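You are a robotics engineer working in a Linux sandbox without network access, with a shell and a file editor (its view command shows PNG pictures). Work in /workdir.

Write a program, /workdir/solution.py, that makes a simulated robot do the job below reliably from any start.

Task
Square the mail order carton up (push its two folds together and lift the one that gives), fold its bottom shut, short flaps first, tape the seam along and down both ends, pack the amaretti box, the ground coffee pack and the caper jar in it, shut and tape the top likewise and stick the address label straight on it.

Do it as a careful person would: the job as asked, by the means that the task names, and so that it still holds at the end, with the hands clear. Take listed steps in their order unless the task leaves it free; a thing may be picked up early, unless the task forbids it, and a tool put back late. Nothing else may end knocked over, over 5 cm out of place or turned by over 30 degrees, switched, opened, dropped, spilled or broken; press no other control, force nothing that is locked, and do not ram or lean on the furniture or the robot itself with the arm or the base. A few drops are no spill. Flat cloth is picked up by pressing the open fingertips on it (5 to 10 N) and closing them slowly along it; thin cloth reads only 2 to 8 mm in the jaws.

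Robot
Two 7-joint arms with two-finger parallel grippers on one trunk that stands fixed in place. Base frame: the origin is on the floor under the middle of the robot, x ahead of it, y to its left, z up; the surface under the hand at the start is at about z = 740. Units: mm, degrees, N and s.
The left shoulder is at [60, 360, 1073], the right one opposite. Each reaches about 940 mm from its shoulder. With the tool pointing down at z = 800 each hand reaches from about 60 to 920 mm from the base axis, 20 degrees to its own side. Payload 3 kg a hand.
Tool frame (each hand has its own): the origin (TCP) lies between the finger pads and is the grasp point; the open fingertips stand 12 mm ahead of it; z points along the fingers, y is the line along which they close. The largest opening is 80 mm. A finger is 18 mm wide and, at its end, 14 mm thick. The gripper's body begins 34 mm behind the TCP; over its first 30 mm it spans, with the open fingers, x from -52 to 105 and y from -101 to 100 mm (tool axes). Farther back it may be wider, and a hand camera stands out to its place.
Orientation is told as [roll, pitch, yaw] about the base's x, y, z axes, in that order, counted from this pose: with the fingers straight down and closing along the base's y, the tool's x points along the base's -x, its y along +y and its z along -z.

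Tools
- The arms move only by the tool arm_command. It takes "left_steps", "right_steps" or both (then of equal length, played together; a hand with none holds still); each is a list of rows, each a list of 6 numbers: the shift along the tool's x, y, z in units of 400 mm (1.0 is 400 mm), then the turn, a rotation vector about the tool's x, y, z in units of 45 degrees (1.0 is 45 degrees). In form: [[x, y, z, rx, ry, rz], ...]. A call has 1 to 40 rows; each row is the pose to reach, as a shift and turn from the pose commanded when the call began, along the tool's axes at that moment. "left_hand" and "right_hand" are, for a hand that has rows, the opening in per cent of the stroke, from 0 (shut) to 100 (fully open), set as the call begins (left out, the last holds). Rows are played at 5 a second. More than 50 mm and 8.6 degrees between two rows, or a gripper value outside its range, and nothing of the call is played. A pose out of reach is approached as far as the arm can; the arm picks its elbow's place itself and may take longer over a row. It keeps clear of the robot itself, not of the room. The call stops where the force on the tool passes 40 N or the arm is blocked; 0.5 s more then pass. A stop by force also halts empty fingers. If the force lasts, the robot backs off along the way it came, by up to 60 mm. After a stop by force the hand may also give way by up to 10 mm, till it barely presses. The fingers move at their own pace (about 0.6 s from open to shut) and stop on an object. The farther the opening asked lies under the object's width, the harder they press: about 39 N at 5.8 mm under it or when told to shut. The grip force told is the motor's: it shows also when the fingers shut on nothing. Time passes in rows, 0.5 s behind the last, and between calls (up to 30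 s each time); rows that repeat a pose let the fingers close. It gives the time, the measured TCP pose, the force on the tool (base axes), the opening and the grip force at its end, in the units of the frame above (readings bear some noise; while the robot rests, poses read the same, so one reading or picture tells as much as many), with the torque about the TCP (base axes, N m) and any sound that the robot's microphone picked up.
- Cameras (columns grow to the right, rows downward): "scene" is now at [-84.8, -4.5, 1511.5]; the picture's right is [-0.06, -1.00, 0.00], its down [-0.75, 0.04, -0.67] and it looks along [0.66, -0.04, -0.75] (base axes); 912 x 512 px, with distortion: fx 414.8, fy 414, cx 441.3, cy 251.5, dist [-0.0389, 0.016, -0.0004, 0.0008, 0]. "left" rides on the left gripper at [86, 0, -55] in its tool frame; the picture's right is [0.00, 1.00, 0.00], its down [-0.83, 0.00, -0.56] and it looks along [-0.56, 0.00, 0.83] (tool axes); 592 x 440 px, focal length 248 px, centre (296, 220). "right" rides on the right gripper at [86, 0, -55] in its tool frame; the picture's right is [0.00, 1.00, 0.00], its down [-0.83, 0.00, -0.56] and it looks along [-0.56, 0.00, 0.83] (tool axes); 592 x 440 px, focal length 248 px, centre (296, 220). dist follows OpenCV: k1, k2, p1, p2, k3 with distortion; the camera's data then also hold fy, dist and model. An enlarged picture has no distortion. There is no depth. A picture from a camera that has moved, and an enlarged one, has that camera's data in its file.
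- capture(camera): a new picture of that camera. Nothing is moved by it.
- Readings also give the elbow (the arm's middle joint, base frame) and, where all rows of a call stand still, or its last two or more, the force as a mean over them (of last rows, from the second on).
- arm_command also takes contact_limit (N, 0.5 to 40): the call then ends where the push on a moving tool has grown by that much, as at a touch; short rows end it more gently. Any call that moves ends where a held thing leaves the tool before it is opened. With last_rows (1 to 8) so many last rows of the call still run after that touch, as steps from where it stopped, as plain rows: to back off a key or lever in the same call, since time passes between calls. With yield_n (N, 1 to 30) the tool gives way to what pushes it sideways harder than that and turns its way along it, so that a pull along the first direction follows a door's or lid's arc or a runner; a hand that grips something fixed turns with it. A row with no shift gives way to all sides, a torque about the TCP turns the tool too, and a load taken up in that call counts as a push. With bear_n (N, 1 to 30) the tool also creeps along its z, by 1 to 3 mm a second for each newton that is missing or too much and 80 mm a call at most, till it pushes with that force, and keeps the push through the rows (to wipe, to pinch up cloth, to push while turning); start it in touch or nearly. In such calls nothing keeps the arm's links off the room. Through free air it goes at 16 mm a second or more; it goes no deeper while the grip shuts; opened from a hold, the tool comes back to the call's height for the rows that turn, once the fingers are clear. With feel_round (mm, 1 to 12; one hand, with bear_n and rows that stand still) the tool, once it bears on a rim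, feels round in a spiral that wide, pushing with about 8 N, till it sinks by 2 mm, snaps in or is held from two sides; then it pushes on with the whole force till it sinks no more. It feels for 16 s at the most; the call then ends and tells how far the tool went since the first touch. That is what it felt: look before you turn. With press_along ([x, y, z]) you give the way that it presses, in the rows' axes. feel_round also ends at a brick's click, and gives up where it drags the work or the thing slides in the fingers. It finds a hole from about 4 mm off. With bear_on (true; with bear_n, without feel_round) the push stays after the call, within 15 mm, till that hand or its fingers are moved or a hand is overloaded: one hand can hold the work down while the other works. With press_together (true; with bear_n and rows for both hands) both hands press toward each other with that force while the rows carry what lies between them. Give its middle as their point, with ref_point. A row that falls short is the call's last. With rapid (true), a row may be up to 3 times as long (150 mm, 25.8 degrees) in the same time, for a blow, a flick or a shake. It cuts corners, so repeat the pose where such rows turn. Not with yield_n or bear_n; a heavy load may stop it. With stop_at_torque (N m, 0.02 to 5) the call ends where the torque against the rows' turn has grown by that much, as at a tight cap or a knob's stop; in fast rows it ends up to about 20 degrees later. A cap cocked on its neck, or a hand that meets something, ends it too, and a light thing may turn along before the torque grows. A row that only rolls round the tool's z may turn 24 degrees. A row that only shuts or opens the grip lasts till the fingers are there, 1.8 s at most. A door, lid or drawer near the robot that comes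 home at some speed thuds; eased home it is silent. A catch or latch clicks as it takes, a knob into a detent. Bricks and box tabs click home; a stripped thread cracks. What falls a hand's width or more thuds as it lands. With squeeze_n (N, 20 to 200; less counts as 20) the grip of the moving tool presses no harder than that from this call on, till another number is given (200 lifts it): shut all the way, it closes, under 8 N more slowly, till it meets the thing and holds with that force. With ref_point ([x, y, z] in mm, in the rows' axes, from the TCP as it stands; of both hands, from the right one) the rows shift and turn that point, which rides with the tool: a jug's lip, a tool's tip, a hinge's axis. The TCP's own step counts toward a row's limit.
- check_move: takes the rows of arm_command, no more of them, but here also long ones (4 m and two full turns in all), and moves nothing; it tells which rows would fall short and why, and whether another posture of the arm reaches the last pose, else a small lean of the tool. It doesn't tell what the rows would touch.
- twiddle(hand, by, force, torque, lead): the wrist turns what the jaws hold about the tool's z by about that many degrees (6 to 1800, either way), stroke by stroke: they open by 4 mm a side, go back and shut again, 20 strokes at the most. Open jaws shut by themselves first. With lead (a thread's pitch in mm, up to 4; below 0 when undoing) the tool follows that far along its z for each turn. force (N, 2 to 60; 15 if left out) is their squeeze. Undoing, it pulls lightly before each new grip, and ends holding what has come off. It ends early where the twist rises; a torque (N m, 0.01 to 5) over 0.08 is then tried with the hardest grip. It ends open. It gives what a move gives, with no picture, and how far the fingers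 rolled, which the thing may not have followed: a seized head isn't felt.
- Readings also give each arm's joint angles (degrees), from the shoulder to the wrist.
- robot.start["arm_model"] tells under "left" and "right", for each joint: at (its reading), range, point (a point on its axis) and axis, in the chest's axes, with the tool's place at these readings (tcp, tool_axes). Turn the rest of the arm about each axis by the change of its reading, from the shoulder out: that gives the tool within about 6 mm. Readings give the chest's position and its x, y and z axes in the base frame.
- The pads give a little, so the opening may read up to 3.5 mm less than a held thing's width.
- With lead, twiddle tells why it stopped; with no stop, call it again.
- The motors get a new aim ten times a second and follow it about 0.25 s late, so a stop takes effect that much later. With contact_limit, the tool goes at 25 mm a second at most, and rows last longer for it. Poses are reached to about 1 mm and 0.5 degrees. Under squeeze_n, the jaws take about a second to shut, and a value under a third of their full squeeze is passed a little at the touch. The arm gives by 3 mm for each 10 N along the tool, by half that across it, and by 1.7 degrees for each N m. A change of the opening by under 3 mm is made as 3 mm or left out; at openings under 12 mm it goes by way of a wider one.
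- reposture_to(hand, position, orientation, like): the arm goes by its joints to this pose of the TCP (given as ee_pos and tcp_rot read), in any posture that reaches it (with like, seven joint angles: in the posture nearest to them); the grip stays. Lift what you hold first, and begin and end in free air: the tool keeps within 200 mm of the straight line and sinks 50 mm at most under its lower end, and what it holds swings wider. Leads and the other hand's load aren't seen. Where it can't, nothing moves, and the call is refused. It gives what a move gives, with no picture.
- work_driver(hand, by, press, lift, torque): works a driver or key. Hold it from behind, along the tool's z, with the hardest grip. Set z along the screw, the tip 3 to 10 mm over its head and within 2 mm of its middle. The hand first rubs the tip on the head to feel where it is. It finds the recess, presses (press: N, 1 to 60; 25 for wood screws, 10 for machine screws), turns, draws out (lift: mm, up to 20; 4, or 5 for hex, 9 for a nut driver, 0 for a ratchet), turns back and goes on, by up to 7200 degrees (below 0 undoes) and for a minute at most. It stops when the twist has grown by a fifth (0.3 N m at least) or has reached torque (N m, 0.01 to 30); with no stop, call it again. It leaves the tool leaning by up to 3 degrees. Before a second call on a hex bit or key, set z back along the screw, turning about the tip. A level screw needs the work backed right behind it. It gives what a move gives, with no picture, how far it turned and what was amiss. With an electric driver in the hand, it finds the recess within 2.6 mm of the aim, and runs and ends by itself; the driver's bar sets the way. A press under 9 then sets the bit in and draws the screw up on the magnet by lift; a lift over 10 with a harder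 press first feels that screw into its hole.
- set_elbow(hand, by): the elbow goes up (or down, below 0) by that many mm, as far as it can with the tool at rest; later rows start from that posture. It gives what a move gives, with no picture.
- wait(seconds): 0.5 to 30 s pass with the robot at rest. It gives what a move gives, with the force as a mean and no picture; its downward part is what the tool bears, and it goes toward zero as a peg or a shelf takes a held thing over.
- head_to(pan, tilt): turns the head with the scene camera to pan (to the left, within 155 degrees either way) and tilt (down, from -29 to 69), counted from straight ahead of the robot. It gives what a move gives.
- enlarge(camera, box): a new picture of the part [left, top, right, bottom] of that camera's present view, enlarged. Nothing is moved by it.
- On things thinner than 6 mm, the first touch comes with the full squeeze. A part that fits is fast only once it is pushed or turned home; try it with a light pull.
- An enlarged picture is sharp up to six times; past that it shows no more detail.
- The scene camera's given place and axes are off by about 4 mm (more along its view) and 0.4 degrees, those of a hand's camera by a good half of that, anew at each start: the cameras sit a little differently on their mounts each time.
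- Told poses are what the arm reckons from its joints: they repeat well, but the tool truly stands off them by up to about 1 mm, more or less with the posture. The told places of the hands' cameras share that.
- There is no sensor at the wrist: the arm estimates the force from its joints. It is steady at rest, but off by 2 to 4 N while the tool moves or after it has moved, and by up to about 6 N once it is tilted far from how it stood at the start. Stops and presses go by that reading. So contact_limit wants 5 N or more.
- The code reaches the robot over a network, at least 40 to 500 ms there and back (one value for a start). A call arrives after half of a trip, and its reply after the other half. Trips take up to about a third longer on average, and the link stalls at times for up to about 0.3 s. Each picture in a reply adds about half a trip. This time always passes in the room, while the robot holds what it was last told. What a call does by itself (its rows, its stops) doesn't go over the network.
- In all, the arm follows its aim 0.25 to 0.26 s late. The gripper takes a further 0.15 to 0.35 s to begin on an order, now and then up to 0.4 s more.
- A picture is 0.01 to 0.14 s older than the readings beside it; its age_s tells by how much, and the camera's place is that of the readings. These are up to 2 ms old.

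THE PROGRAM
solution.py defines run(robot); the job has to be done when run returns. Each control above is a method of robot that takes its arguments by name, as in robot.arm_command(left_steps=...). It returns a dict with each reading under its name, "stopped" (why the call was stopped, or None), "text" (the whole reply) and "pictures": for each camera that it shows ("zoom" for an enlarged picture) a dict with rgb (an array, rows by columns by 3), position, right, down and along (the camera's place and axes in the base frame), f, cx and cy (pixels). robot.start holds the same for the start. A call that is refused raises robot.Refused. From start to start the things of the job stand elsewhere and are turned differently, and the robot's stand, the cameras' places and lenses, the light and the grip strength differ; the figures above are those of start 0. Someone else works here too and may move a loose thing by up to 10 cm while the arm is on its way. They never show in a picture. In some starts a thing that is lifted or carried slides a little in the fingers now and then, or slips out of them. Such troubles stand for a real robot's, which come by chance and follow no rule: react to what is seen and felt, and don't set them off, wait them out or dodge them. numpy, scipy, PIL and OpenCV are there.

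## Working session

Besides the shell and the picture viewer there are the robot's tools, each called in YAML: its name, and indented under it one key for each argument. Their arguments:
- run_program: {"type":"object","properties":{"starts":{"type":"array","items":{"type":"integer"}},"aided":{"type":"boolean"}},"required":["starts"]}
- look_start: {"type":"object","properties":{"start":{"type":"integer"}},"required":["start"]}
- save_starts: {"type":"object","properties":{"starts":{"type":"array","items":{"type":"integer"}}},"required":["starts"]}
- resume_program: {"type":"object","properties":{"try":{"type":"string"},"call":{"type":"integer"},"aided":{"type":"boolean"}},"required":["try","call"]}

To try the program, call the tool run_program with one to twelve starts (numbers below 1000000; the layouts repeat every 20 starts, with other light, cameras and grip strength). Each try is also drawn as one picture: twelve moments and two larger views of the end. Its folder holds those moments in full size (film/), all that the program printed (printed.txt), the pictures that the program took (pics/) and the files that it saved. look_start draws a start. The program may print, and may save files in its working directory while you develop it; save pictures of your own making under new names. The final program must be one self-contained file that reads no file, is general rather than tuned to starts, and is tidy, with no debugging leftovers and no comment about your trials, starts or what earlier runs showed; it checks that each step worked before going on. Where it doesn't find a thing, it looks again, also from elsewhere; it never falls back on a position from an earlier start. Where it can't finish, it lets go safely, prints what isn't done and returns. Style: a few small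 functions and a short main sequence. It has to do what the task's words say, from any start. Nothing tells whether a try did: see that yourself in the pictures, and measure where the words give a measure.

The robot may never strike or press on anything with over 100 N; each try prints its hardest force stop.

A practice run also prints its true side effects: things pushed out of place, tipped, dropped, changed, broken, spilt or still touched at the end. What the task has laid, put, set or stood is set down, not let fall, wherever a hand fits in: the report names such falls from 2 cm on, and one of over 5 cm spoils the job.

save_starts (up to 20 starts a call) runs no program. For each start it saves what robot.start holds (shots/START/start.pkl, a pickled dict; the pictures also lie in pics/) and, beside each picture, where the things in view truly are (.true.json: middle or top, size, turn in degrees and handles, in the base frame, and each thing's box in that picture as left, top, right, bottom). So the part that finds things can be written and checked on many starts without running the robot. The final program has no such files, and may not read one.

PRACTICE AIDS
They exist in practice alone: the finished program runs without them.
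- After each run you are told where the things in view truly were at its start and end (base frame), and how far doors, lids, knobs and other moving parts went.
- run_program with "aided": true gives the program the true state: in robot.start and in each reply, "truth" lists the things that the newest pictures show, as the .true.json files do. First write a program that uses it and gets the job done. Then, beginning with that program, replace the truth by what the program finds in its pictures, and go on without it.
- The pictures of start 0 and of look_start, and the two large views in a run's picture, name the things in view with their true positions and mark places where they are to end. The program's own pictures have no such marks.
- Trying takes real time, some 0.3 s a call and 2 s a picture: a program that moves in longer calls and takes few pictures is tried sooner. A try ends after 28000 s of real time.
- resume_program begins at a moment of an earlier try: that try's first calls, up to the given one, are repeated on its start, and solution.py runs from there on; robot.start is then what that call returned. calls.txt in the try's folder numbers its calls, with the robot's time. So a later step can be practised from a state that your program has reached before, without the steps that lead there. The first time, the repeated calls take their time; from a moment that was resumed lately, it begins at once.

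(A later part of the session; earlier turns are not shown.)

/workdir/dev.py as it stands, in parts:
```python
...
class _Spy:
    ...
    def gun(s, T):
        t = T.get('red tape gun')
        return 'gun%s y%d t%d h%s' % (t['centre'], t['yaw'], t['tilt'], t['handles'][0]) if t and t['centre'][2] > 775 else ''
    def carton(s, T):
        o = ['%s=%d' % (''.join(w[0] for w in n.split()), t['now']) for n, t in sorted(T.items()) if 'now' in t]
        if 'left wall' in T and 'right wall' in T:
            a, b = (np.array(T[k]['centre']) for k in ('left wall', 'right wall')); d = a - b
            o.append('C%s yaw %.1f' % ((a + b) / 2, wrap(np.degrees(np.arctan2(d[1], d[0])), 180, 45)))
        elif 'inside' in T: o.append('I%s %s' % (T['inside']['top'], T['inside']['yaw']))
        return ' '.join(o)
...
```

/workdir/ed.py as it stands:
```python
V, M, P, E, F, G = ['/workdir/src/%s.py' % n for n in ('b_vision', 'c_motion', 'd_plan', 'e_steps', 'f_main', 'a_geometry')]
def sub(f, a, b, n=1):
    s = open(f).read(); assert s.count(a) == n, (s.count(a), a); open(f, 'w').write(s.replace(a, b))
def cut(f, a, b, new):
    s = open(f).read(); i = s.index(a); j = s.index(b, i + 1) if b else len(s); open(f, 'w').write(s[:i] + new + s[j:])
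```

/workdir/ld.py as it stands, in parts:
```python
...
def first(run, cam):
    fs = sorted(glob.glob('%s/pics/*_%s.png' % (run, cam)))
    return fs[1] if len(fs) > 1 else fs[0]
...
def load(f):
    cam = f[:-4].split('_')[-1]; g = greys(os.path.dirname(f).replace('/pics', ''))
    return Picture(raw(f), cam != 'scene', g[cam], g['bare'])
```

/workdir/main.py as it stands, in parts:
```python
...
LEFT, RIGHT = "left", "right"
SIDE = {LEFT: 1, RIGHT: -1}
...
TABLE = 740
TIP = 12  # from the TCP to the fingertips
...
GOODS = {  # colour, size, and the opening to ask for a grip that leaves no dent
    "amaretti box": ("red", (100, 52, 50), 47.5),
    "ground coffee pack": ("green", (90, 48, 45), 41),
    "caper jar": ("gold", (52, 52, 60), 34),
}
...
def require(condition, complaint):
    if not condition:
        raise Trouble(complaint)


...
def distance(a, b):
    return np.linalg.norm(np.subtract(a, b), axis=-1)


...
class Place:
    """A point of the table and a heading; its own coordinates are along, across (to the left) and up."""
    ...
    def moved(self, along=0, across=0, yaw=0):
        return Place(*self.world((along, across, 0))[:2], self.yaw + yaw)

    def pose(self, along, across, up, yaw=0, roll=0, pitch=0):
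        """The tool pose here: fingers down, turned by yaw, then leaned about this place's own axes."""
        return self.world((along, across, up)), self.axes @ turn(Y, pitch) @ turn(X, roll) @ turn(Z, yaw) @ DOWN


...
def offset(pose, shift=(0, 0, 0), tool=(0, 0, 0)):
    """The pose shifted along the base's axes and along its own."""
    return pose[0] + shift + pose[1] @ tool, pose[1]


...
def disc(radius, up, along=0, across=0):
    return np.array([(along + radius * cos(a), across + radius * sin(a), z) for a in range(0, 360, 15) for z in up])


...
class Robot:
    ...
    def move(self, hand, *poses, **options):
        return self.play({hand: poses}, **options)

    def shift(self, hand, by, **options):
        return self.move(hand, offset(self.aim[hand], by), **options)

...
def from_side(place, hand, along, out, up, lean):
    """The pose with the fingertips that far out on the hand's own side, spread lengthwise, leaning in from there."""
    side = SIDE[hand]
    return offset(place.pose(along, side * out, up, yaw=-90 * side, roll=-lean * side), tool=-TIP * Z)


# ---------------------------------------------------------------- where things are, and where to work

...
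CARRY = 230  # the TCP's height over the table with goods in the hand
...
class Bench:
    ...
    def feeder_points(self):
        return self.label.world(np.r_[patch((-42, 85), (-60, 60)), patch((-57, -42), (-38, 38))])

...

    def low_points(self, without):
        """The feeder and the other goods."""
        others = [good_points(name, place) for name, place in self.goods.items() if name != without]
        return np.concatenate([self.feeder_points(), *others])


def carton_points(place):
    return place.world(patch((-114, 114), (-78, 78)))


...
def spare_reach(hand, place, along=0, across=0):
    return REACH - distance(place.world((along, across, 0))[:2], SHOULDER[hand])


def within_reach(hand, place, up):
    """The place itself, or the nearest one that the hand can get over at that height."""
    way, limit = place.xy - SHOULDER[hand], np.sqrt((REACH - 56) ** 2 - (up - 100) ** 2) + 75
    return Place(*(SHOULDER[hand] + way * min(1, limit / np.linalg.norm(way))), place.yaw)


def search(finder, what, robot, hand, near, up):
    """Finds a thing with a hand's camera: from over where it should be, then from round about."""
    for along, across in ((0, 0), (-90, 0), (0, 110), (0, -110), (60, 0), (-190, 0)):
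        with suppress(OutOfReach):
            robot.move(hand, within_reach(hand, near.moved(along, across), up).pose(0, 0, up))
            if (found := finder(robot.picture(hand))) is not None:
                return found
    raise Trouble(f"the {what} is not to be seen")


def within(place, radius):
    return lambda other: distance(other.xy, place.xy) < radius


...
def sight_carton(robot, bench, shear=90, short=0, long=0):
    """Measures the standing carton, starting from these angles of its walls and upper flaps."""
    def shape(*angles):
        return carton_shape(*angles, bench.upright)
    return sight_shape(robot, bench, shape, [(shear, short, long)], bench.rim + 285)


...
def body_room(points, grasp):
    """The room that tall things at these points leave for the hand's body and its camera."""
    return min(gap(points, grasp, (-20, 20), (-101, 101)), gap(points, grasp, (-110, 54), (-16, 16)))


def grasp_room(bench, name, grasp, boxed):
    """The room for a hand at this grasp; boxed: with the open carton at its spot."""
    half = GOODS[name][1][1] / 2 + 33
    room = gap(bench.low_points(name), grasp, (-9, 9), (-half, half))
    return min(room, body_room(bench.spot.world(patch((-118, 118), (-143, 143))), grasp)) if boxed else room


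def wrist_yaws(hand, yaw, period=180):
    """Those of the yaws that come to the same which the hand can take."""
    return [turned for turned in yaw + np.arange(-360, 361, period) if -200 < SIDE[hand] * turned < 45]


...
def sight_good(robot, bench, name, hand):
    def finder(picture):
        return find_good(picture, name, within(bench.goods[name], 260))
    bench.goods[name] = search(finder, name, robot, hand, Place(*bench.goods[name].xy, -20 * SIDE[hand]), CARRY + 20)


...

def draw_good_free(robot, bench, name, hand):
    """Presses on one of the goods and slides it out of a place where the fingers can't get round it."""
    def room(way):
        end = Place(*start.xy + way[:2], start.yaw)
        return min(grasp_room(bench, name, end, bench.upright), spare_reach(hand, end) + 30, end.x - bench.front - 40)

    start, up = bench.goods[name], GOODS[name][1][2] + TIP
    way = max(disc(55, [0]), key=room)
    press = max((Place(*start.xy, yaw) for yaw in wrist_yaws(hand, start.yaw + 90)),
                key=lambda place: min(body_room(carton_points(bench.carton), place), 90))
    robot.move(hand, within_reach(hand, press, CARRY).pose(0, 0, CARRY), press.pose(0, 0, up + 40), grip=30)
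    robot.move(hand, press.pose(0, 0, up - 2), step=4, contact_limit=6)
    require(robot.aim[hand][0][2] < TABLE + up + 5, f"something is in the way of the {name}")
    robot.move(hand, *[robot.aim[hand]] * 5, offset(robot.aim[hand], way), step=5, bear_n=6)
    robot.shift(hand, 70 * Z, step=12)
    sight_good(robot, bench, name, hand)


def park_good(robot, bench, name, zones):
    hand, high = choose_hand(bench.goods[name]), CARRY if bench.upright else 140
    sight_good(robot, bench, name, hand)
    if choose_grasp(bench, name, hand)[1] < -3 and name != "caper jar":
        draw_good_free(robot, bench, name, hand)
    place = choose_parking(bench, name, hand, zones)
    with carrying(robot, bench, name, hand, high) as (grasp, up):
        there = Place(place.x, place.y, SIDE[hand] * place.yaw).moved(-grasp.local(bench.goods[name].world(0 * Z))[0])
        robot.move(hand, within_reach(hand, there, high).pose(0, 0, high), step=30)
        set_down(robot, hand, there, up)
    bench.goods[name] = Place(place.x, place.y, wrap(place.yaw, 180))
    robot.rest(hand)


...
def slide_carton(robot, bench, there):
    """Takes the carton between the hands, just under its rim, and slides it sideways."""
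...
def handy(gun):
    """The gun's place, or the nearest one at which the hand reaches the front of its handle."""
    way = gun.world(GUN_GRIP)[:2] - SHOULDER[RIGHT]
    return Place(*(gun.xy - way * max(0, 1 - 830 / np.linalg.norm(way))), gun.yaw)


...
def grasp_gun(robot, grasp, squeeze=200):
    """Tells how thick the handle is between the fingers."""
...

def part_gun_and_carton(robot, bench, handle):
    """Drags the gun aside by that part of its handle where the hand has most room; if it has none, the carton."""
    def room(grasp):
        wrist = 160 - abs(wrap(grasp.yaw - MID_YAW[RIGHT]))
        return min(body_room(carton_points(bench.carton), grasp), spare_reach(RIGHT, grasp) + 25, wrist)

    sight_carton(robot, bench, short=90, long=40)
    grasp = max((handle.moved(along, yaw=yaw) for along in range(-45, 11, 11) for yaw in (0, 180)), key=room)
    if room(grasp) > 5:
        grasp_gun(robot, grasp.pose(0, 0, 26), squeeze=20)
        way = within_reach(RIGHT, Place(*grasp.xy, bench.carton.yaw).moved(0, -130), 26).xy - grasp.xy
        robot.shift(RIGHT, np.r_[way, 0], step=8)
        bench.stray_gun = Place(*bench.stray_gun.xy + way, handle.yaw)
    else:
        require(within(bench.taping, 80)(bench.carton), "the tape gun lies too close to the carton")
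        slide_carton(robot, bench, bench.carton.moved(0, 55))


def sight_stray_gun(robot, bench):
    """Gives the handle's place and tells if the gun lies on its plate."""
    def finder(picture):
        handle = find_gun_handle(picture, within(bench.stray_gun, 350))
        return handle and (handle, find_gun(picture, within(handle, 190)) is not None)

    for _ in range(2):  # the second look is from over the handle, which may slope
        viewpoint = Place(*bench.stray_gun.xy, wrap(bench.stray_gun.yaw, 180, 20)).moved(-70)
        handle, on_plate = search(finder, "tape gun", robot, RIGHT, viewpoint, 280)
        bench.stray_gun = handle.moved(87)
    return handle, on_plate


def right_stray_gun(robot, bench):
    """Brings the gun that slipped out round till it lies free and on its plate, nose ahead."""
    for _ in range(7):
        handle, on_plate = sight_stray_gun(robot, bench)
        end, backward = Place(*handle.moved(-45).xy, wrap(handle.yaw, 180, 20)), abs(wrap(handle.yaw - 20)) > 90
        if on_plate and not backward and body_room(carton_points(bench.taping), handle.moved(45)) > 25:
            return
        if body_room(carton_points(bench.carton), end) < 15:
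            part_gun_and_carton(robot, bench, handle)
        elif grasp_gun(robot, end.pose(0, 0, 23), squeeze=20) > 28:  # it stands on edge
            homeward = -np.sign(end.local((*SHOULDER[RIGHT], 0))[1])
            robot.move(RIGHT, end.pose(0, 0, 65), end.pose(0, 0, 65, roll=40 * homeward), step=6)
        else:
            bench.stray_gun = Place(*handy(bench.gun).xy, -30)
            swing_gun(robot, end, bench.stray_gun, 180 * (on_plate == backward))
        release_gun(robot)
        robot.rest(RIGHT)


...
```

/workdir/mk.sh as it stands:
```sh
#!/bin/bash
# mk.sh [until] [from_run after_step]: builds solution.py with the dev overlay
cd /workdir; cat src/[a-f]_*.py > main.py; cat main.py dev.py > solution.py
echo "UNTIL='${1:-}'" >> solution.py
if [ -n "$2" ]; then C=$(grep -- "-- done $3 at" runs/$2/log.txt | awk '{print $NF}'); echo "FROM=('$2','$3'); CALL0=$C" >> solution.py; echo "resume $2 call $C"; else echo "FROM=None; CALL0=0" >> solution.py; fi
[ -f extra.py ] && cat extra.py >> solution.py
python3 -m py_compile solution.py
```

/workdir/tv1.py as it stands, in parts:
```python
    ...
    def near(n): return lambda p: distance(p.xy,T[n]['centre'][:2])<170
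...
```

View /workdir/v/m.png

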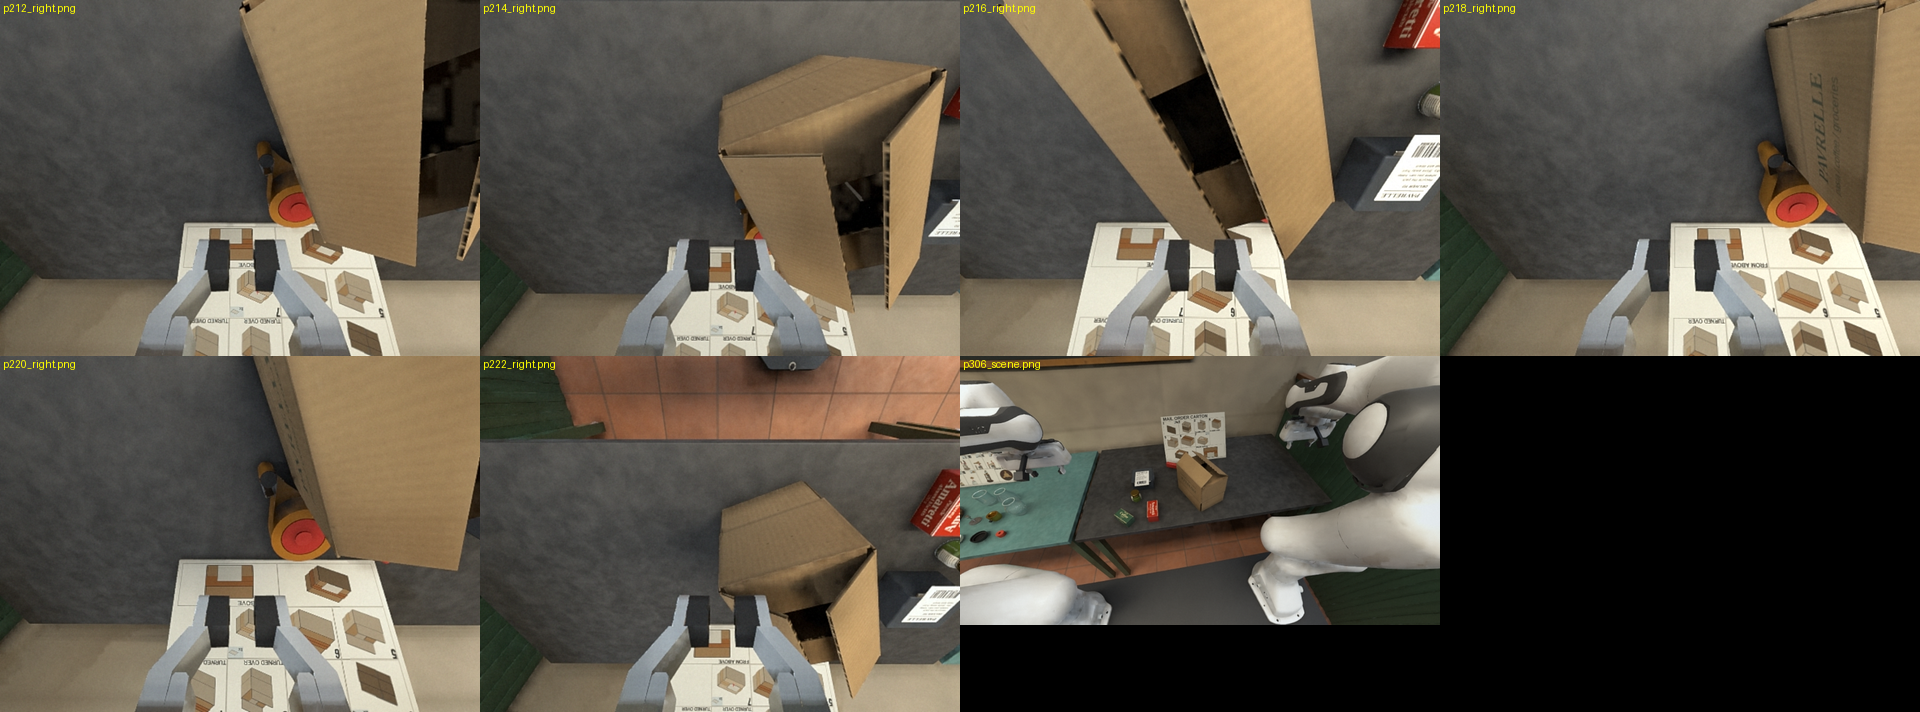

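```bash
cd /workdir && cp -r src src_108 && python3 - <<'EOF'
from ed import *
sub(G, '''    def pose(self, along, across, up, yaw=0, roll=0, pitch=0):''', '''    def shifted(self, way):
        return Place(*self.xy + way[:2], self.yaw)

    def pose(self, along, across, up, yaw=0, roll=0, pitch=0):''')
cut(P, "    for along, across in ((0, 0), (-90, 0)", "            if (found", '''    side = SIDE[hand]
    for step in ((0, 0), (-90, 0), (0, 110), (0, -110), (60, 0), (-190, 0), (190, -60 * side, -80 * side)):
        with suppress(OutOfReach):
            robot.move(hand, within_reach(hand, near.moved(*step), up).pose(0, 0, up))
''')
cut(E, 'def draw_good_free(', 'def park_good(', '''def draw_along(robot, hand, place, heights, way, force):
    """Presses on a thing whose top lies between these heights, and slides it along the way."""
    low, high = np.add(heights, TIP)
    robot.move(hand, within_reach(hand, place, CARRY).pose(0, 0, CARRY), place.pose(0, 0, high + 30), grip=20)
    touched = robot.move(hand, place.pose(0, 0, low), step=4, contact_limit=6)
    require(touched and robot.aim[hand][0][2] < TABLE + high, "the fingers did not come down on the thing to slide")
    robot.move(hand, *[robot.aim[hand]] * 5, offset(robot.aim[hand], way), step=5, bear_n=force)
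    robot.shift(hand, 70 * Z, step=12)


def draw_good_free(robot, bench, name, hand):
    """Slides one of the goods out of a place where the fingers can't get round it."""
    def room(way):
        end = start.shifted(way)
        return min(grasp_room(bench, name, end, bench.upright), spare_reach(hand, end) + 30, end.x - bench.front - 40)

    start, height = bench.goods[name], GOODS[name][1][2]
    press = max((Place(*start.xy, yaw) for yaw in wrist_yaws(hand, start.yaw + 90)),
                key=lambda place: min(body_room(carton_points(bench.carton), place), 90))
    draw_along(robot, hand, press, (height - 8, height + 5), max(disc(55, [0]), key=room), 6)
    sight_good(robot, bench, name, hand)


''')
cut(E, 'def part_gun_and_carton(', 'def sight_stray_gun(', '''def room_at_gun(bench, grasp):
    return min(body_room(bench.tall_points(bench.carton), grasp), spare_reach(RIGHT, grasp) + 40)


def free_stray_gun(robot, bench, handle, end):
    """Draws the gun by its roll to where its handle's end can be taken. If even the roll is hemmed in, the carton
    has to go aside first."""
    def merit(way):
        on_the_way = min(room_at_gun(bench, press.shifted(share * way)) for share in (0.3, 0.6, 1))
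        there = end.shifted(way)
        room = min(room_at_gun(bench, there), 4 * on_the_way, min(press.x + way[0], there.x) - bench.front, 50)
        return room - 0.05 * distance(there.xy, bench.gun.xy)

    sight_carton(robot, bench, short=90, long=40)
    press = max((Place(*handle.moved(124).xy, yaw) for yaw in wrist_yaws(RIGHT, 0, 15)),
                key=lambda place: min(room_at_gun(bench, place), 40) - 0.01 * abs(place.yaw))
    if room_at_gun(bench, press) > 8:
        way = max(disc(130, [0]), key=merit)
        draw_along(robot, RIGHT, press, (35, 120), way, 12)
        bench.stray_gun = bench.stray_gun.shifted(way)
    else:
        require(within(bench.taping, 80)(bench.carton), "the tape gun lies where the hand can't get at it")
        slide_carton(robot, bench, bench.carton.moved(0, 55))


''')
cut(E, "        if on_plate and not backward and body_room", "        elif grasp_gun(robot, end", '''        if on_plate and not backward and body_room(bench.tall_points(bench.taping), handle.moved(45)) > 15:
            return
        if room_at_gun(bench, end) < 10:
            free_stray_gun(robot, bench, handle, end)
''')
sub(P, '''    def low_points(self, without):''', '''    def tall_points(self, carton):
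        """The feeder, the leaflet, which leans back, and the carton at that place."""
        return np.concatenate([self.feeder_points(), self.leaflet + 20 * X, carton_points(carton)])

    def low_points(self, without):''')
sub(E, '''    return Place(*(gun.xy - way * max(0, 1 - 830 / np.linalg.norm(way))), gun.yaw)''', '''    return gun.shifted(-way * max(0, 1 - 830 / np.linalg.norm(way)))''')
EOF
grep -n "^\[2\(09\|10\|11\)\]" runs/108_start129/log.txt | cut -c1-80; cp runs/106_start129/after_fold_long_bottom_flaps.pkl runs/108_start129/; cat > extra.py <<'EOF'
CALL0=210
_DO=DO
def DO(step, robot, bench):
    if step.__name__=='tape_bottom': bench.stray_gun=Place(659.1,-285.4); bench.carton=Place(560,-168,24)
    _DO(step, robot, bench)
EOF
./mk.sh tape_bottom 106_start129 fold_long_bottom_flaps; awk 'length>120' main.py; python3 - <<'EOF'
import pickle
from main import *
d=pickle.load(open('runs/106_start129/after_fold_long_bottom_flaps.pkl','rb')); print(d['leaflet'][::3,:2].astype(int).tolist())
EOF
```

```text
115:[209] rest:501 t=516 l p[ 449.8  420.7 1099.7] r[0 0 0] F[ 0.1 -0.1  2. ] T[
116:[210] rest:501 t=520 r p[ 449.3 -559.8 1099.7] r[0 0 0] F[1.2 0.2 0.5] T[ 25
117:[211] search:590 t=523 r p[ 588.5 -286.5 1019.6] r[0 0 0] F[1.2 0.5 0.6] T[1
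resume 106_start129 call 103
[[1196, -700], [1196, -652], [1196, -604], [1196, -556], [1136, -508], [980, -460], [852, -412], [852, -364], [852, -316], [856, -268], [856, -220], [852, -172], [992, -124], [852, -76], [856, -28]]
```

resume_program:
  try: "108_start129"
  call: 210
  aided: true

```text
start 129: the program ran to its end; ended at 955 s after 193 calls; force stops 0; side effects: none; picture: runs/109_start129/film.png
truly, at the start (base frame, mm): mail order carton middle [560.0, -135.0, 742.0], turned -90.0 degrees; amaretti box middle [468.0, 77.0, 765.0], turned 88.0 degrees; mail order carton inside top [510.0, -135.0, 818.0], turned -90.0 degrees; ground coffee pack middle [444.0, 243.0, 762.0], turned -133.0 degrees; caper jar middle [576.0, 191.0, 770.0], turned 104.0 degrees; address label middle [665.0, 150.0, 815.0], turned -90.0 degrees; label feeder middle [691.0, 150.0, 777.0], turned -90.0 degrees; mail order carton back wall middle [560.0, -285.0, 751.0], turned to 178.0 degrees (shut 90.0, open 0.0); mail order carton back top flap middle [654.0, -285.0, 751.0], turned to 0.0 degrees (shut 90.0, open 0.0); mail order carton back bottom flap middle [466.0, -285.0, 751.0], turned to 0.0 degrees (shut 90.0, open 0.0); mail order carton left wall middle [560.0, -100.0, 748.0], turned to 2.0 degrees (shut 90.0, open 0.0); mail order carton front top flap middle [654.0, -135.0, 742.0], turned to 0.0 degrees (shut 90.0, open 0.0); mail order carton front bottom flap middle [466.0, -135.0, 742.0], turned to 0.0 degrees (shut 90.0, open 0.0); mail order carton left top flap middle [650.0, -100.0, 748.0], turned to 0.0 degrees (shut 90.0, open 0.0); mail order carton left bottom flap middle [470.0, -100.0, 748.0], turned to 0.0 degrees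 (shut 90.0, open 0.0); red tape gun middle [634.0, -566.0, 769.0], turned 10.0 degrees
truly, at the end (base frame, mm): mail order carton middle [520.0, -95.0, 871.0], turned -152.0 degrees; amaretti box middle [461.0, 99.0, 765.0], turned 180.0 degrees; mail order carton inside top [556.0, -162.0, 921.0], turned -152.0 degrees; ground coffee pack middle [444.0, 243.0, 762.0], turned -133.0 degrees; caper jar middle [576.0, 191.0, 770.0], turned 104.0 degrees; address label middle [665.0, 150.0, 815.0], turned -90.0 degrees; mail order carton left bottom flap middle [617.0, -127.0, 923.0], turned to 90.0 degrees (shut 90.0, open 0.0); mail order carton front bottom flap middle [538.0, -128.0, 927.0], turned to 90.3 degrees (shut 90.0, open 0.0); mail order carton back bottom flap middle [569.0, -199.0, 927.0], turned to 90.1 degrees (shut 90.0, open 0.0); mail order carton left wall middle [652.0, -111.0, 871.0], turned to 87.5 degrees (shut 90.0, open 0.0); mail order carton right bottom flap middle [489.0, -200.0, 922.0], turned to 92.6 degrees (shut 90.0, open 0.0); mail order carton back wall middle [587.0, -233.0, 871.0], turned to 92.5 degrees (shut 90.0, open 0.0); mail order carton left top flap middle [653.0, -110.0, 782.0], turned to -1.3 degrees (shut 90.0, open 0.0); mail order carton right wall middle [455.0, -217.0, 871.0], turned to 87.5 degrees (shut 90.0, open 0.0); mail order carton front top flap middle [520.0, -96.0, 778.0], turned to 1.5 degrees (shut 90.0, open 0.0); mail order carton right top flap middle [456.0, -217.0, 782.0], turned to 0.9 degrees (shut 90.0, open 0.0)
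truly, parts that move: mail order carton back wall turns from 90 (shut) to 0 (open) degrees: 178 at the start, 92.5 to 178 on the way, 92.5 at the end; mail order carton back top flap turns from 90 (shut) to 0 (open) degrees: 0 at the start, -0.3 to 1.7 on the way, 0.7 at the end; mail order carton back bottom flap turns from 90 (shut) to 0 (open) degrees: 0 at the start, 0 to 90.2 on the way, 90.1 at the end; mail order carton left wall turns from 90 (shut) to 0 (open) degrees: 2 at the start, 2 to 87.5 on the way, 87.5 at the end; mail order carton front top flap turns from 90 (shut) to 0 (open) degrees: 0 at the start, 0 to 1.7 on the way, 1.5 at the end; mail order carton front bottom flap turns from 90 (shut) to 0 (open) degrees: 0 at the start, 0 to 90.3 on the way, 90.3 at the end; mail order carton left top flap turns from 90 (shut) to 0 (open) degrees: 0 at the start, -1.3 to 0 on the way, -1.3 at the end; mail order carton left bottom flap turns from 90 (shut) to 0 (open) degrees: 0 at the start, 0 to 91.3 on the way, 90 at the end
tape_bottom: the tape gun is not to be seen
tape_bottom: the tape gun lies where the hand can't get at it
reached tape_bottom call 403
clock 954.7 real 706 s
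```

```bash
cd /workdir; ls; ls src; cat extra.py src/extra.py 2>/dev/null; cat mk.sh src/mk.sh 2>/dev/null; wc -l src/*.py
```

```text
__pycache__
chk.py
chk2.py
chk3.py
cls.py
cstat.py
dev.py
drift.py
ed.py
extra.py
geo.py
kin.py
last.sh
lay.py
lays.py
ld.py
lg.sh
lib0.py
lq.sh
main.py
mk.sh
mont.py
off.py
pic.py
pics
pv.py
runs
scan_extra.py
shots
solution.py
src
src_054
src_055
src_057
src_062
src_065
src_070
src_072
src_073
src_074
src_087
src_090
src_095
src_103
src_106
src_108
start0
t1.py
t10.py
t2.py
t3.py
t4.py
t5.py
t6.py
t7.py
t8.py
t9.py
tab.py
tcast.py
tcast2.py
tclear.py
tdraw.py
tendpic.py
tends.py
tfit.py
tflat.py
tgoods.py
tgoods2.py
tgrey.py
tgrey2.py
tgun.py
tl.sh
tlab.py
tmask.py
tnear.py
tover.py
tplaces.py
tplan.py
tr.sh
tscene.py
tshow.py
tslip.py
tspot.py
tv1.py
tv2.py
tv3.py
tv4.py
tv5.py
tv6.py
tv7.py
tv8.py
tv9.py
tyaw.py
v
variants.py
a_geometry.py
b_vision.py
c_motion.py
d_plan.py
e_steps.py
f_main.py
CALL0=210
_DO=DO
def DO(step, robot, bench):
    if step.__name__=='tape_bottom': bench.stray_gun=Place(659.1,-285.4); bench.carton=Place(560,-168,24)
    _DO(step, robot, bench)
#!/bin/bash
# mk.sh [until] [from_run after_step]: builds solution.py with the dev overlay
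cd /workdir; cat src/[a-f]_*.py > main.py; cat main.py dev.py > solution.py
echo "UNTIL='${1:-}'" >> solution.py
if [ -n "$2" ]; then C=$(grep -- "-- done $3 at" runs/$2/log.txt | awk '{print $NF}'); echo "FROM=('$2','$3'); CALL0=$C" >> solution.py; echo "resume $2 call $C"; else echo "FROM=None; CALL0=0" >> solution.py; fi
[ -f extra.py ] && cat extra.py >> solution.py
python3 -m py_compile solution.py
  177 src/a_geometry.py
  210 src/b_vision.py
  138 src/c_motion.py
  243 src/d_plan.py
  846 src/e_steps.py
   28 src/f_main.py
 1642 total
```

```bash
cd /workdir; cut -c1-200 runs/109_start129/log.txt | head -120
```

```text
   shows table 0.62 (1618)
== tape_bottom
[211] search:598 t=524 r p[ 589.6 -285.4 1020.9] r[0 0 0] F[-0.1 -0.6 -3.6] T[13 24 14] o22.0 g39 e1386  
[212] picture right bbf=53 bw=92 fbf=53 lbf=89 ltf=-1 lw=87 rbf=92 rtf=1 rw=87 C[ 559.  -170.5  871. ] yaw 24.0 gun[627.0, -268.0, 1008.0] y0 t18 h[538.0, -285.0, 1037.0]
[213] search:598 t=527 r p[ 500.2 -285.6 1020.6] r[0 0 0] F[ 0.6  0.1 -3.1] T[ 7 31  8] o22.0 g38 e1397  
[214] picture right bbf=53 bw=92 fbf=53 ftf=0 lbf=89 ltf=-1 lw=87 rbf=92 rtf=1 rw=87 C[ 559.  -170.5  871. ] yaw 24.0 gun[538.0, -268.0, 1008.0] y0 t18 h[449.0, -285.0, 1036.0]
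[215] search:598 t=530 r p[ 589.5 -176.3 1021.3] r[0 0 0] F[ 0.9  0.1 -3.5] T[17 40 -3] o22.0 g38 e1380  
[216] picture right bbf=53 bw=92 fbf=53 ftf=0 lbf=89 ltf=-1 lw=87 rbf=92 rtf=1 rw=87 C[ 563.  -147.5  871. ] yaw 33.5 gun[627.0, -159.0, 1008.0] y0 t18 h[538.0, -176.0, 1037.0]
[217] search:598 t=533 r p[ 589.8 -394.5 1020.8] r[0 0 0] F[ 1.  -0.1 -3.9] T[ 7 37 -7] o22.0 g39 e1388  
[218] picture right bbf=53 btf=1 bw=92 fbf=53 lbf=89 ltf=-1 lw=87 rbf=92 rtf=1 rw=87 C[ 563.  -147.5  871. ] yaw 33.5 gun[628.0, -377.0, 1008.0] y0 t18 h[538.0, -394.0, 1037.0]
[219] search:598 t=535 r p[ 649.7 -286.2 1020.9] r[0 0 0] F[ 1.4 -1.7 -1.9] T[26 44 -5] o22.0 g39 e1368  
[220] picture right bbf=53 bw=92 fbf=53 lbf=89 ltf=-1 lw=87 rbf=92 rtf=1 rw=87 C[ 563.  -147.5  871. ] yaw 33.5 gun[687.0, -268.0, 1008.0] y0 t18 h[598.0, -286.0, 1037.0]
[221] search:598 t=538 r p[ 399.2 -286.6 1020.1] r[0 0 0] F[ 0.8 -0.3 -2.3] T[17 36 11] o22.0 g39 e1373  
[222] picture right bbf=55 bw=92 fbf=53 ftf=0 lbf=89 lw=87 rbf=92 rtf=1 rw=87 C[ 554. -144.  871.] yaw 29.6 gun[437.0, -269.0, 1007.0] y0 t18 h[348.0, -286.0, 1035.0]
   shows tape 0.03 (5)
   shows tape 0.13 (22)
   saw tape gun (789.1 27.2 202.5) False err 352.1 296.2 22.5 match 0.00
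[223] search:598 t=541 r p[ 644.5  -33.  1019.5] r[ 0  0 23] F[-0.4 -0.8 -3.2] T[ 5 16 26] o22.0 g38 e1319  
[224] picture right bbf=53 bw=92 fbf=53 ftf=1 lbf=89 ltf=-1 lw=87 rbf=92 rw=87 C[564. -63. 871.] yaw 38.8 gun[673.0, -3.0, 1008.0] y22 t18 h[597.0, -53.0, 1037.0]
[225] search:598 t=544 r p[ 561.9  -66.6 1020.6] r[ 0  0 22] F[ 1.6 -0.9 -1.6] T[22  7  8] o22.0 g39 e1371  
[226] picture right bbf=58 bw=92 fbf=54 ftf=1 lbf=89 ltf=-1 lw=87 rbf=92 rw=87 C[528.5 -79.5 871. ] yaw 39.6 gun[590.0, -36.0, 1008.0] y22 t18 h[514.0, -86.0, 1036.0]
[227] search:598 t=546 r p[ 602.7   69.  1020.9] r[ 0  0 23] F[ 2.3  0.8 -3.7] T[-23  56   8] o22.0 g38 e1301  
[228] picture right bbf=53 bw=92 fbf=53 ftf=1 lbf=89 ltf=-1 lw=87 rbf=92 I[530.0, -69.0, 921.0] -137.0 gun[630.0, 99.0, 1008.0] y22 t18 h[555.0, 49.0, 1037.0]
[229] search:598 t=549 r p[ 686.5 -133.8 1020.9] r[ 0  0 23] F[ 0.6  0.  -4.3] T[ -7  22 -12] o22.0 g39 e1322  
[230] picture right bbf=53 bw=92 fbf=53 lbf=89 ltf=-1 lw=87 rbf=92 rw=87 C[528.  -71.5 871. ] yaw 43.0 gun[715.0, -103.0, 1008.0] y22 t18 h[639.0, -153.0, 1037.0]
[231] search:598 t=551 r p[ 699.8   -9.3 1020.5] r[ 0  0 23] F[ 0.1 -0.6 -4.2] T[-6 18 12] o22.0 g38 e1268  
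[232] picture right bbf=53 bw=92 fbf=53 lbf=89 ltf=-1 lw=87 rbf=92 rw=87 C[528.  -71.5 871. ] yaw 43.0 gun[728.0, 22.0, 1008.0] y22 t18 h[652.0, -28.0, 1036.0]
[233] search:598 t=554 r p[ 468.8 -105.7 1019.4] r[ 0  0 22] F[-0.5  0.7 -1. ] T[ 6 -3 -2] o22.0 g39 e1395  
[234] picture right bbf=60 bw=92 fbf=55 ftf=1 lbf=89 ltf=-1 lw=87 rbf=92 rw=87 C[ 441.  -112.5  871. ] yaw 45.9 gun[497.0, -74.0, 1007.0] y22 t18 h[421.0, -124.0, 1035.0]
[235] search:598 t=557 r p[ 717.7   45.9 1020.3] r[  0   0 102] F[-0.1 -0.3 -4.7] T[-20 -26  -9] o22.0 g39 e1207  
[236] picture right bbf=53 btf=0 bw=92 fbf=53 lbf=89 ltf=-1 lw=87 I[443.0, -110.0, 921.0] -134.0 gun[692.0, 79.0, 1007.0] y102 t18 h[728.0, -4.0, 1037.0]
!! TROUBLE <run_path>.Trouble: the tape gun is not to be seen
[237] picture scene bbf=53 btf=0 bw=92 fbf=53 lbf=89 ltf=-1 lw=87 rbf=92 gun[692.0, 79.0, 1008.0] y102 t18 h[728.0, -4.0, 1037.0]
[238] let_go:515 t=561 l p[ 450.1  420.5 1096.5] r[0 0 0] F[0.1 0.1 1. ] T[-7 -7  7] o56.6 g0 e1384  
[239] let_go:516 t=563 l p[ 450.1  420.9 1156.4] r[0 0 0] F[ 0.1 -0.3 -0.6] T[  4  -4 -12] o56.6 g0 e1381  
[240] let_go:515 t=566 r p[ 717.1   44.8 1020.5] r[  0   0 102] F[0.4 0.6 1.3] T[13 -6 -3] o34.0 g0 e1205  
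[241] let_go:516 t=568 r p[ 716.4   45.2 1081.2] r[  0   0 102] F[-0.6  0.4  0.9] T[ 16 -11 -10] o34.0 g0 e1193  
[242] rest:504 t=570 l p[ 450.1  420.7 1100.1] r[0 0 0] F[0.1 2.3 2. ] T[-20   0   0] o56.6 g0 e1384 [ 17 -31 -23 142 -12  67   2] 
[243] rest:504 t=574 r p[ 449.4 -560.7 1099.9] r[0 0 0] F[1.  1.3 2.8] T[-4 13  1] o34.0 g0 e1395 [-51 -22  22 136   9  65 -35] 
[244] search:598 t=577 r p[ 644.8  -33.2 1020.5] r[ 0  0 22] F[0. 1. 2.] T[-2  7 -1] o34.0 g0 e1310  
[245] picture right bbf=53 bw=92 fbf=53 ftf=1 lbf=89 ltf=-1 lw=87 rbf=92 rw=87 C[ 441.  -112.5  871. ] yaw 45.9 gun[703.0, 29.0, 819.0] y97 t25 h[731.0, -54.0, 781.0]
   shows tape 0.30 (49)
   shows tape 0.00 (0)
   saw tape gun (743.3 -45.0 86.4) False err 40.3 -74.0 -10.6 match 0.00
[246] search:598 t=580 r p[ 744.6  -28.2 1020.4] r[ 0  0 87] F[-0.3  0.4  1.1] T[ 0 -7 -2] o34.0 g0 e1214  
[247] picture right bbf=53 btf=0 bw=92 fbf=53 lbf=89 ltf=-1 lw=87 rbf=92 gun[703.0, 29.0, 819.0] y97 t25 h[731.0, -54.0, 781.0]
   shows tape 0.00 (0)
   shows tape 0.10 (17)
   saw tape gun (727.2 -40.1 96.4) False err 24.2 -69.1 -0.6 match 0.00
[248] search:598 t=583 r p[ 510.2 -190.2 1212. ] r[ 0  0 24] F[2.3 0.6 0.9] T[  4  31 -13] o34.0 g0 e1379  
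[249] picture right bbf=53 bw=92 fbf=53 lbf=89 lw=87 rbf=92 rw=87 C[ 441.  -112.5  871. ] yaw 45.9 
   saw carton (463.5 -92.5 37.7) [190.2  27.6 100.9]  match 0.77
!! TROUBLE <run_path>.Trouble: the tape gun lies where the hand can't get at it
[250] picture scene bbf=53 bw=92 fbf=53 lbf=89 lw=87 rbf=92 rw=87 C[ 441.  -112.5  871. ] yaw 45.9 
[251] let_go:515 t=587 l p[ 450.3  420.6 1100.4] r[0 0 0] F[-0.1  1.2  0.6] T[  3 -20  -4] o68.8 g0 e1384  
[252] let_go:516 t=589 l p[ 450.3  420.5 1159.9] r[0 0 0] F[-0.3 -1.4 -1. ] T[ 29 -12   1] o68.8 g0 e1382  
[253] let_go:515 t=592 r p[ 509.5 -189.8 1212.4] r[ 0  0 24] F[ 0.3 -0.3  0.9] T[ 11  19 -10] o46.0 g0 e1380  
[254] let_go:516 t=594 r p[ 509.1 -190.4 1272.4] r[ 0  0 24] F[1.5 0.7 1.7] T[9 8 1] o46.0 g0 e1383  
[255] rest:504 t=595 l p[ 449.7  420.4 1100.3] r[0 0 0] F[-0.9  0.2  1.8] T[ 16 -25   9] o68.8 g0 e1383 [ 17 -31 -23 142 -12  67   2] 
[256] rest:504 t=598 r p[ 449.8 -560.1 1100. ] r[0 0 0] F[-1.   0.3  1.7] T[13  3 -7] o46.0 g0 e1392 [-58 -23  28 136  12  65 -37] 
[257] search:598 t=602 r p[ 726.5  -23.9 1020.7] r[ 0  0 96] F[0.2 0.9 1.8] T[-14   3   9] o46.0 g0 e1236  
[258] picture right bbf=53 btf=0 bw=92 fbf=53 lbf=89 ltf=-1 lw=87 rbf=92 gun[703.0, 29.0, 819.0] y97 t25 h[731.0, -54.0, 781.0]
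   shows tape 0.00 (0)
   shows tape 0.09 (15)
   saw tape gun (729.8 -39.7 96.3) False err 26.8 -68.7 -0.7 match 0.77
[259] search:598 t=603 r p[ 728.5  -22.9 1020.6] r[ 0  0 96] F[-0.7  0.9  0.2] T[ -9 -12  11] o46.0 g0 e1235  
[260] picture right bbf=53 btf=0 bw=92 fbf=53 lbf=89 ltf=-1 lw=87 rbf=92 gun[703.0, 29.0, 819.0] y97 t25 h[731.0, -54.0, 781.0]
   shows tape 0.00 (0)
   shows tape 0.10 (16)
   saw tape gun (726.7 -39.6 95.0) False err 23.7 -68.6 -2.0 match 0.77
[261] grasp_gun:1195 t=606 r p[732.1 -84.5 824.5] r[ 0  0 95] F[ 0.8 -0.2  0.7] T[24 11  1] o58.0 g0 e1187  
[262] grasp_gun:1196 t=609 r p[732.5 -84.4 764.3] r[ 0  0 95] F[-0.7  0.9  1.7] T[18 -3 -1] o58.0 g0 e1151  
[263] grasp_gun:1197 t=613 r p[732.5 -84.9 764.6] r[-1  0 95] F[ 0.2 -2.8  3.3] T[34  6 16] o22.4 g17 e1153  
[264] swing_gun:1219 t=623 r p[ 633.3 -346.4 1070.7] r[ 0  0 23] F[-0.1  0.7 -3.4] T[  9   9 -12] o22.0 g18 e1381  
[265] swing_gun:1219 t=626 r p[ 560.5 -538.6 1071.2] r[  0   0 -30] F[-0.2  0.5 -2.4] T[11 38 15] o22.0 g18 e1392  
[266] swing_gun:1220 t=633 r p[ 561.  -539.  1070.6] r[  0  30 150] F[-1.1  2.  -4.3] T[-7 14 -6] o22.0 g18 e1399  
[267] swing_gun:1221 t=643 r p[ 406.7 -449.3  928.4] r[  0  31 150] F[-0.4  1.6 -0.7] T[16 -2  1] o22.0 g18 e1395  
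[268] swing_gun:1221 t=650 r p[ 517.  -513.7  769.3] r[  0  30 150] F[-1.7  1.8  1.8] T[10  5  8] o22.0 g18 e1312  
[269] release_gun:1203 t=653 r p[ 517.  -513.7  769.2] r[  0  30 150] F[0.2 0.1 1.4] T[21 27  0] o52.0 g0 e1312  
[270] release_gun:1204 t=654 r p[ 516.3 -512.9  829.1] r[  0  30 150] F[0.2 2.1 0.4] T[-15  25 -27] o52.0 g0 e1345  
[271] rest:504 t=661 r p[ 449.6 -559.5 1100. ] r[0 0 0] F[0.  1.2 0.9] T[ 4 12  0] o52.0 g0 e1393 [  1 -23 -26 136 -11  65 -18] 
[272] search:598 t=663 r p[ 577.7 -530.7 1020.6] r[  0   0 -30] F[-0.7  1.3  0.4] T[  4 -10 -16] o52.0 g0 e1384  
[273] picture right bbf=53 bw=92 rbf=92 rw=87 
   shows tape 0.07 (11)
   shows tape 0.00 (0)
[274] search:598 t=665 r p[ 499.3 -485.8 1019.8] r[  0   0 -30] F[0.7 0.3 0.9] T[21  6  0] o52.0 g0 e1398  
[275] picture right bbf=53 bw=92 fbf=53 lbf=89 rbf=92 rtf=1 rw=87 
   shows tape 0.13 (21)
   shows tape 0.00 (0)
   saw tape gun (562.0 -537.5 -30.1) False err -69.0 60.5 -0.1 match 0.77
[276] search:598 t=667 r p[ 577.3 -546.8 1020.1] r[  0   0 -30] F[-0.3 -0.9  3.1] T[22  0 12] o52.0 g0 e1383  
[277] picture right bbf=53 bw=92 rbf=92 rw=87 
   shows tape 0.08 (14)
   shows tape 0.00 (0)
   saw tape gun (562.8 -537.8 -30.1) False err -68.2 60.2 -0.1 match 0.77
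[278] grasp_gun:1195 t=669 r p[ 525.1 -515.5  823.1] r[  0   0 -30] F[1.3 1.1 0.7] T[-4 10 -8] o58.0 g0 e1348  
[279] grasp_gun:1196 t=673 r p[ 525.  -515.6  762.8] r[  0   0 -30] F[0.8 1.  0.9] T[5 5 1] o58.0 g0 e1313  
[280] grasp_gun:1197 t=677 r p[ 524.9 -515.7  762.8] r[  0   0 -30] F[-0.3  1.6  1.4] T[-5 -8  6] o22.0 g19 e1313  
[281] swing_gun:1219 t=683 r p[ 560.7 -539.1 1070.2] r[  0   0 -30] F[-0.6 -1.  -1.7] T[34  8  4] o22.0 g19 e1393  
[282] swing_gun:1220 t=689 r p[ 560.8 -539.3 1070.5] r[  0  30 150] F[-0.4  1.3 -2.2] T[12 34  0] o22.0 g19 e1390  
[283] swing_gun:1221 t=698 r p[ 405.8 -449.8  926.9] r[  0  30 150] F[-1.2  3.4 -0.1] T[-41  19 -11] o22.0 g20 e1390  
[284] swing_gun:1221 t=704 r p[ 517.  -514.   769.3] r[  0  30 150] F[-0.4  0.6 -0.7] T[-15  29  13] o22.0 g19 e1313  
[285] release_gun:1203 t=707 r p[ 516.9 -514.   769. ] r[  0  30 150] F[-1.4  1.   1.7] T[ 6 23  6] o52.0 g0 e1313  
[286] release_gun:1204 t=709 r p[ 516.1 -514.   828.7] r[  0  30 150] F[-0.3  0.4  1.7] T[19 16 -5] o52.0 g0 e1345  
[287] rest:504 t=716 r p[ 450.3 -559.9 1099.8] r[0 0 0] F[ 1.6 -0.1  1. ] T[ 16  18 -10] o52.0 g0 e1393 [ -1 -22 -24 136 -10  65 -19] 
[288] search:598 t=717 r p[ 577.9 -530.8 1020.3] r[  0   0 -30] F[-1.1 -0.5  2.2] T[ 22 -14 -10] o52.0 g0 e1384  
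[289] picture right bbf=53 bw=92 rbf=92 rw=87 
   shows tape 0.32 (53)
   shows tape 0.00 (0)
   shows red 1.00 (10)
   saw tape gun (570.9 -545.4 -30.0) True err -81.1 26.6 0.0 match 0.75
[290] search:598 t=719 r p[ 586.2 -553.5 1020.2] r[  0   0 -30] F[0.4 1.8 1.3] T[ 8 12  0] o52.0 g0 e1380  
[291] picture right bbf=53 bw=92 rbf=92 rw=87 
   shows tape 0.29 (48)
   shows tape 0.00 (0)
   shows red 1.00 (10)
   saw tape gun (571.0 -545.7 -30.2) True err -81.0 26.3 -0.2 match 0.70
[292] search:598 t=724 r p[ 420.9 -127.  1211.6] r[ 0  0 38] F[ 0.4 -0.6  2.4] T[18  1  6] o52.0 g0 e1396  
[293] picture right bbf=53 bw=92 fbf=53 ftf=1 lbf=89 lw=87 rbf=92 rtf=1 rw=87 C[ 441.  -112.5  871. ] yaw 45.9 
   saw carton (441.5 -113.2 46.1) [88.  87.6 52.6]  match 0.96
```

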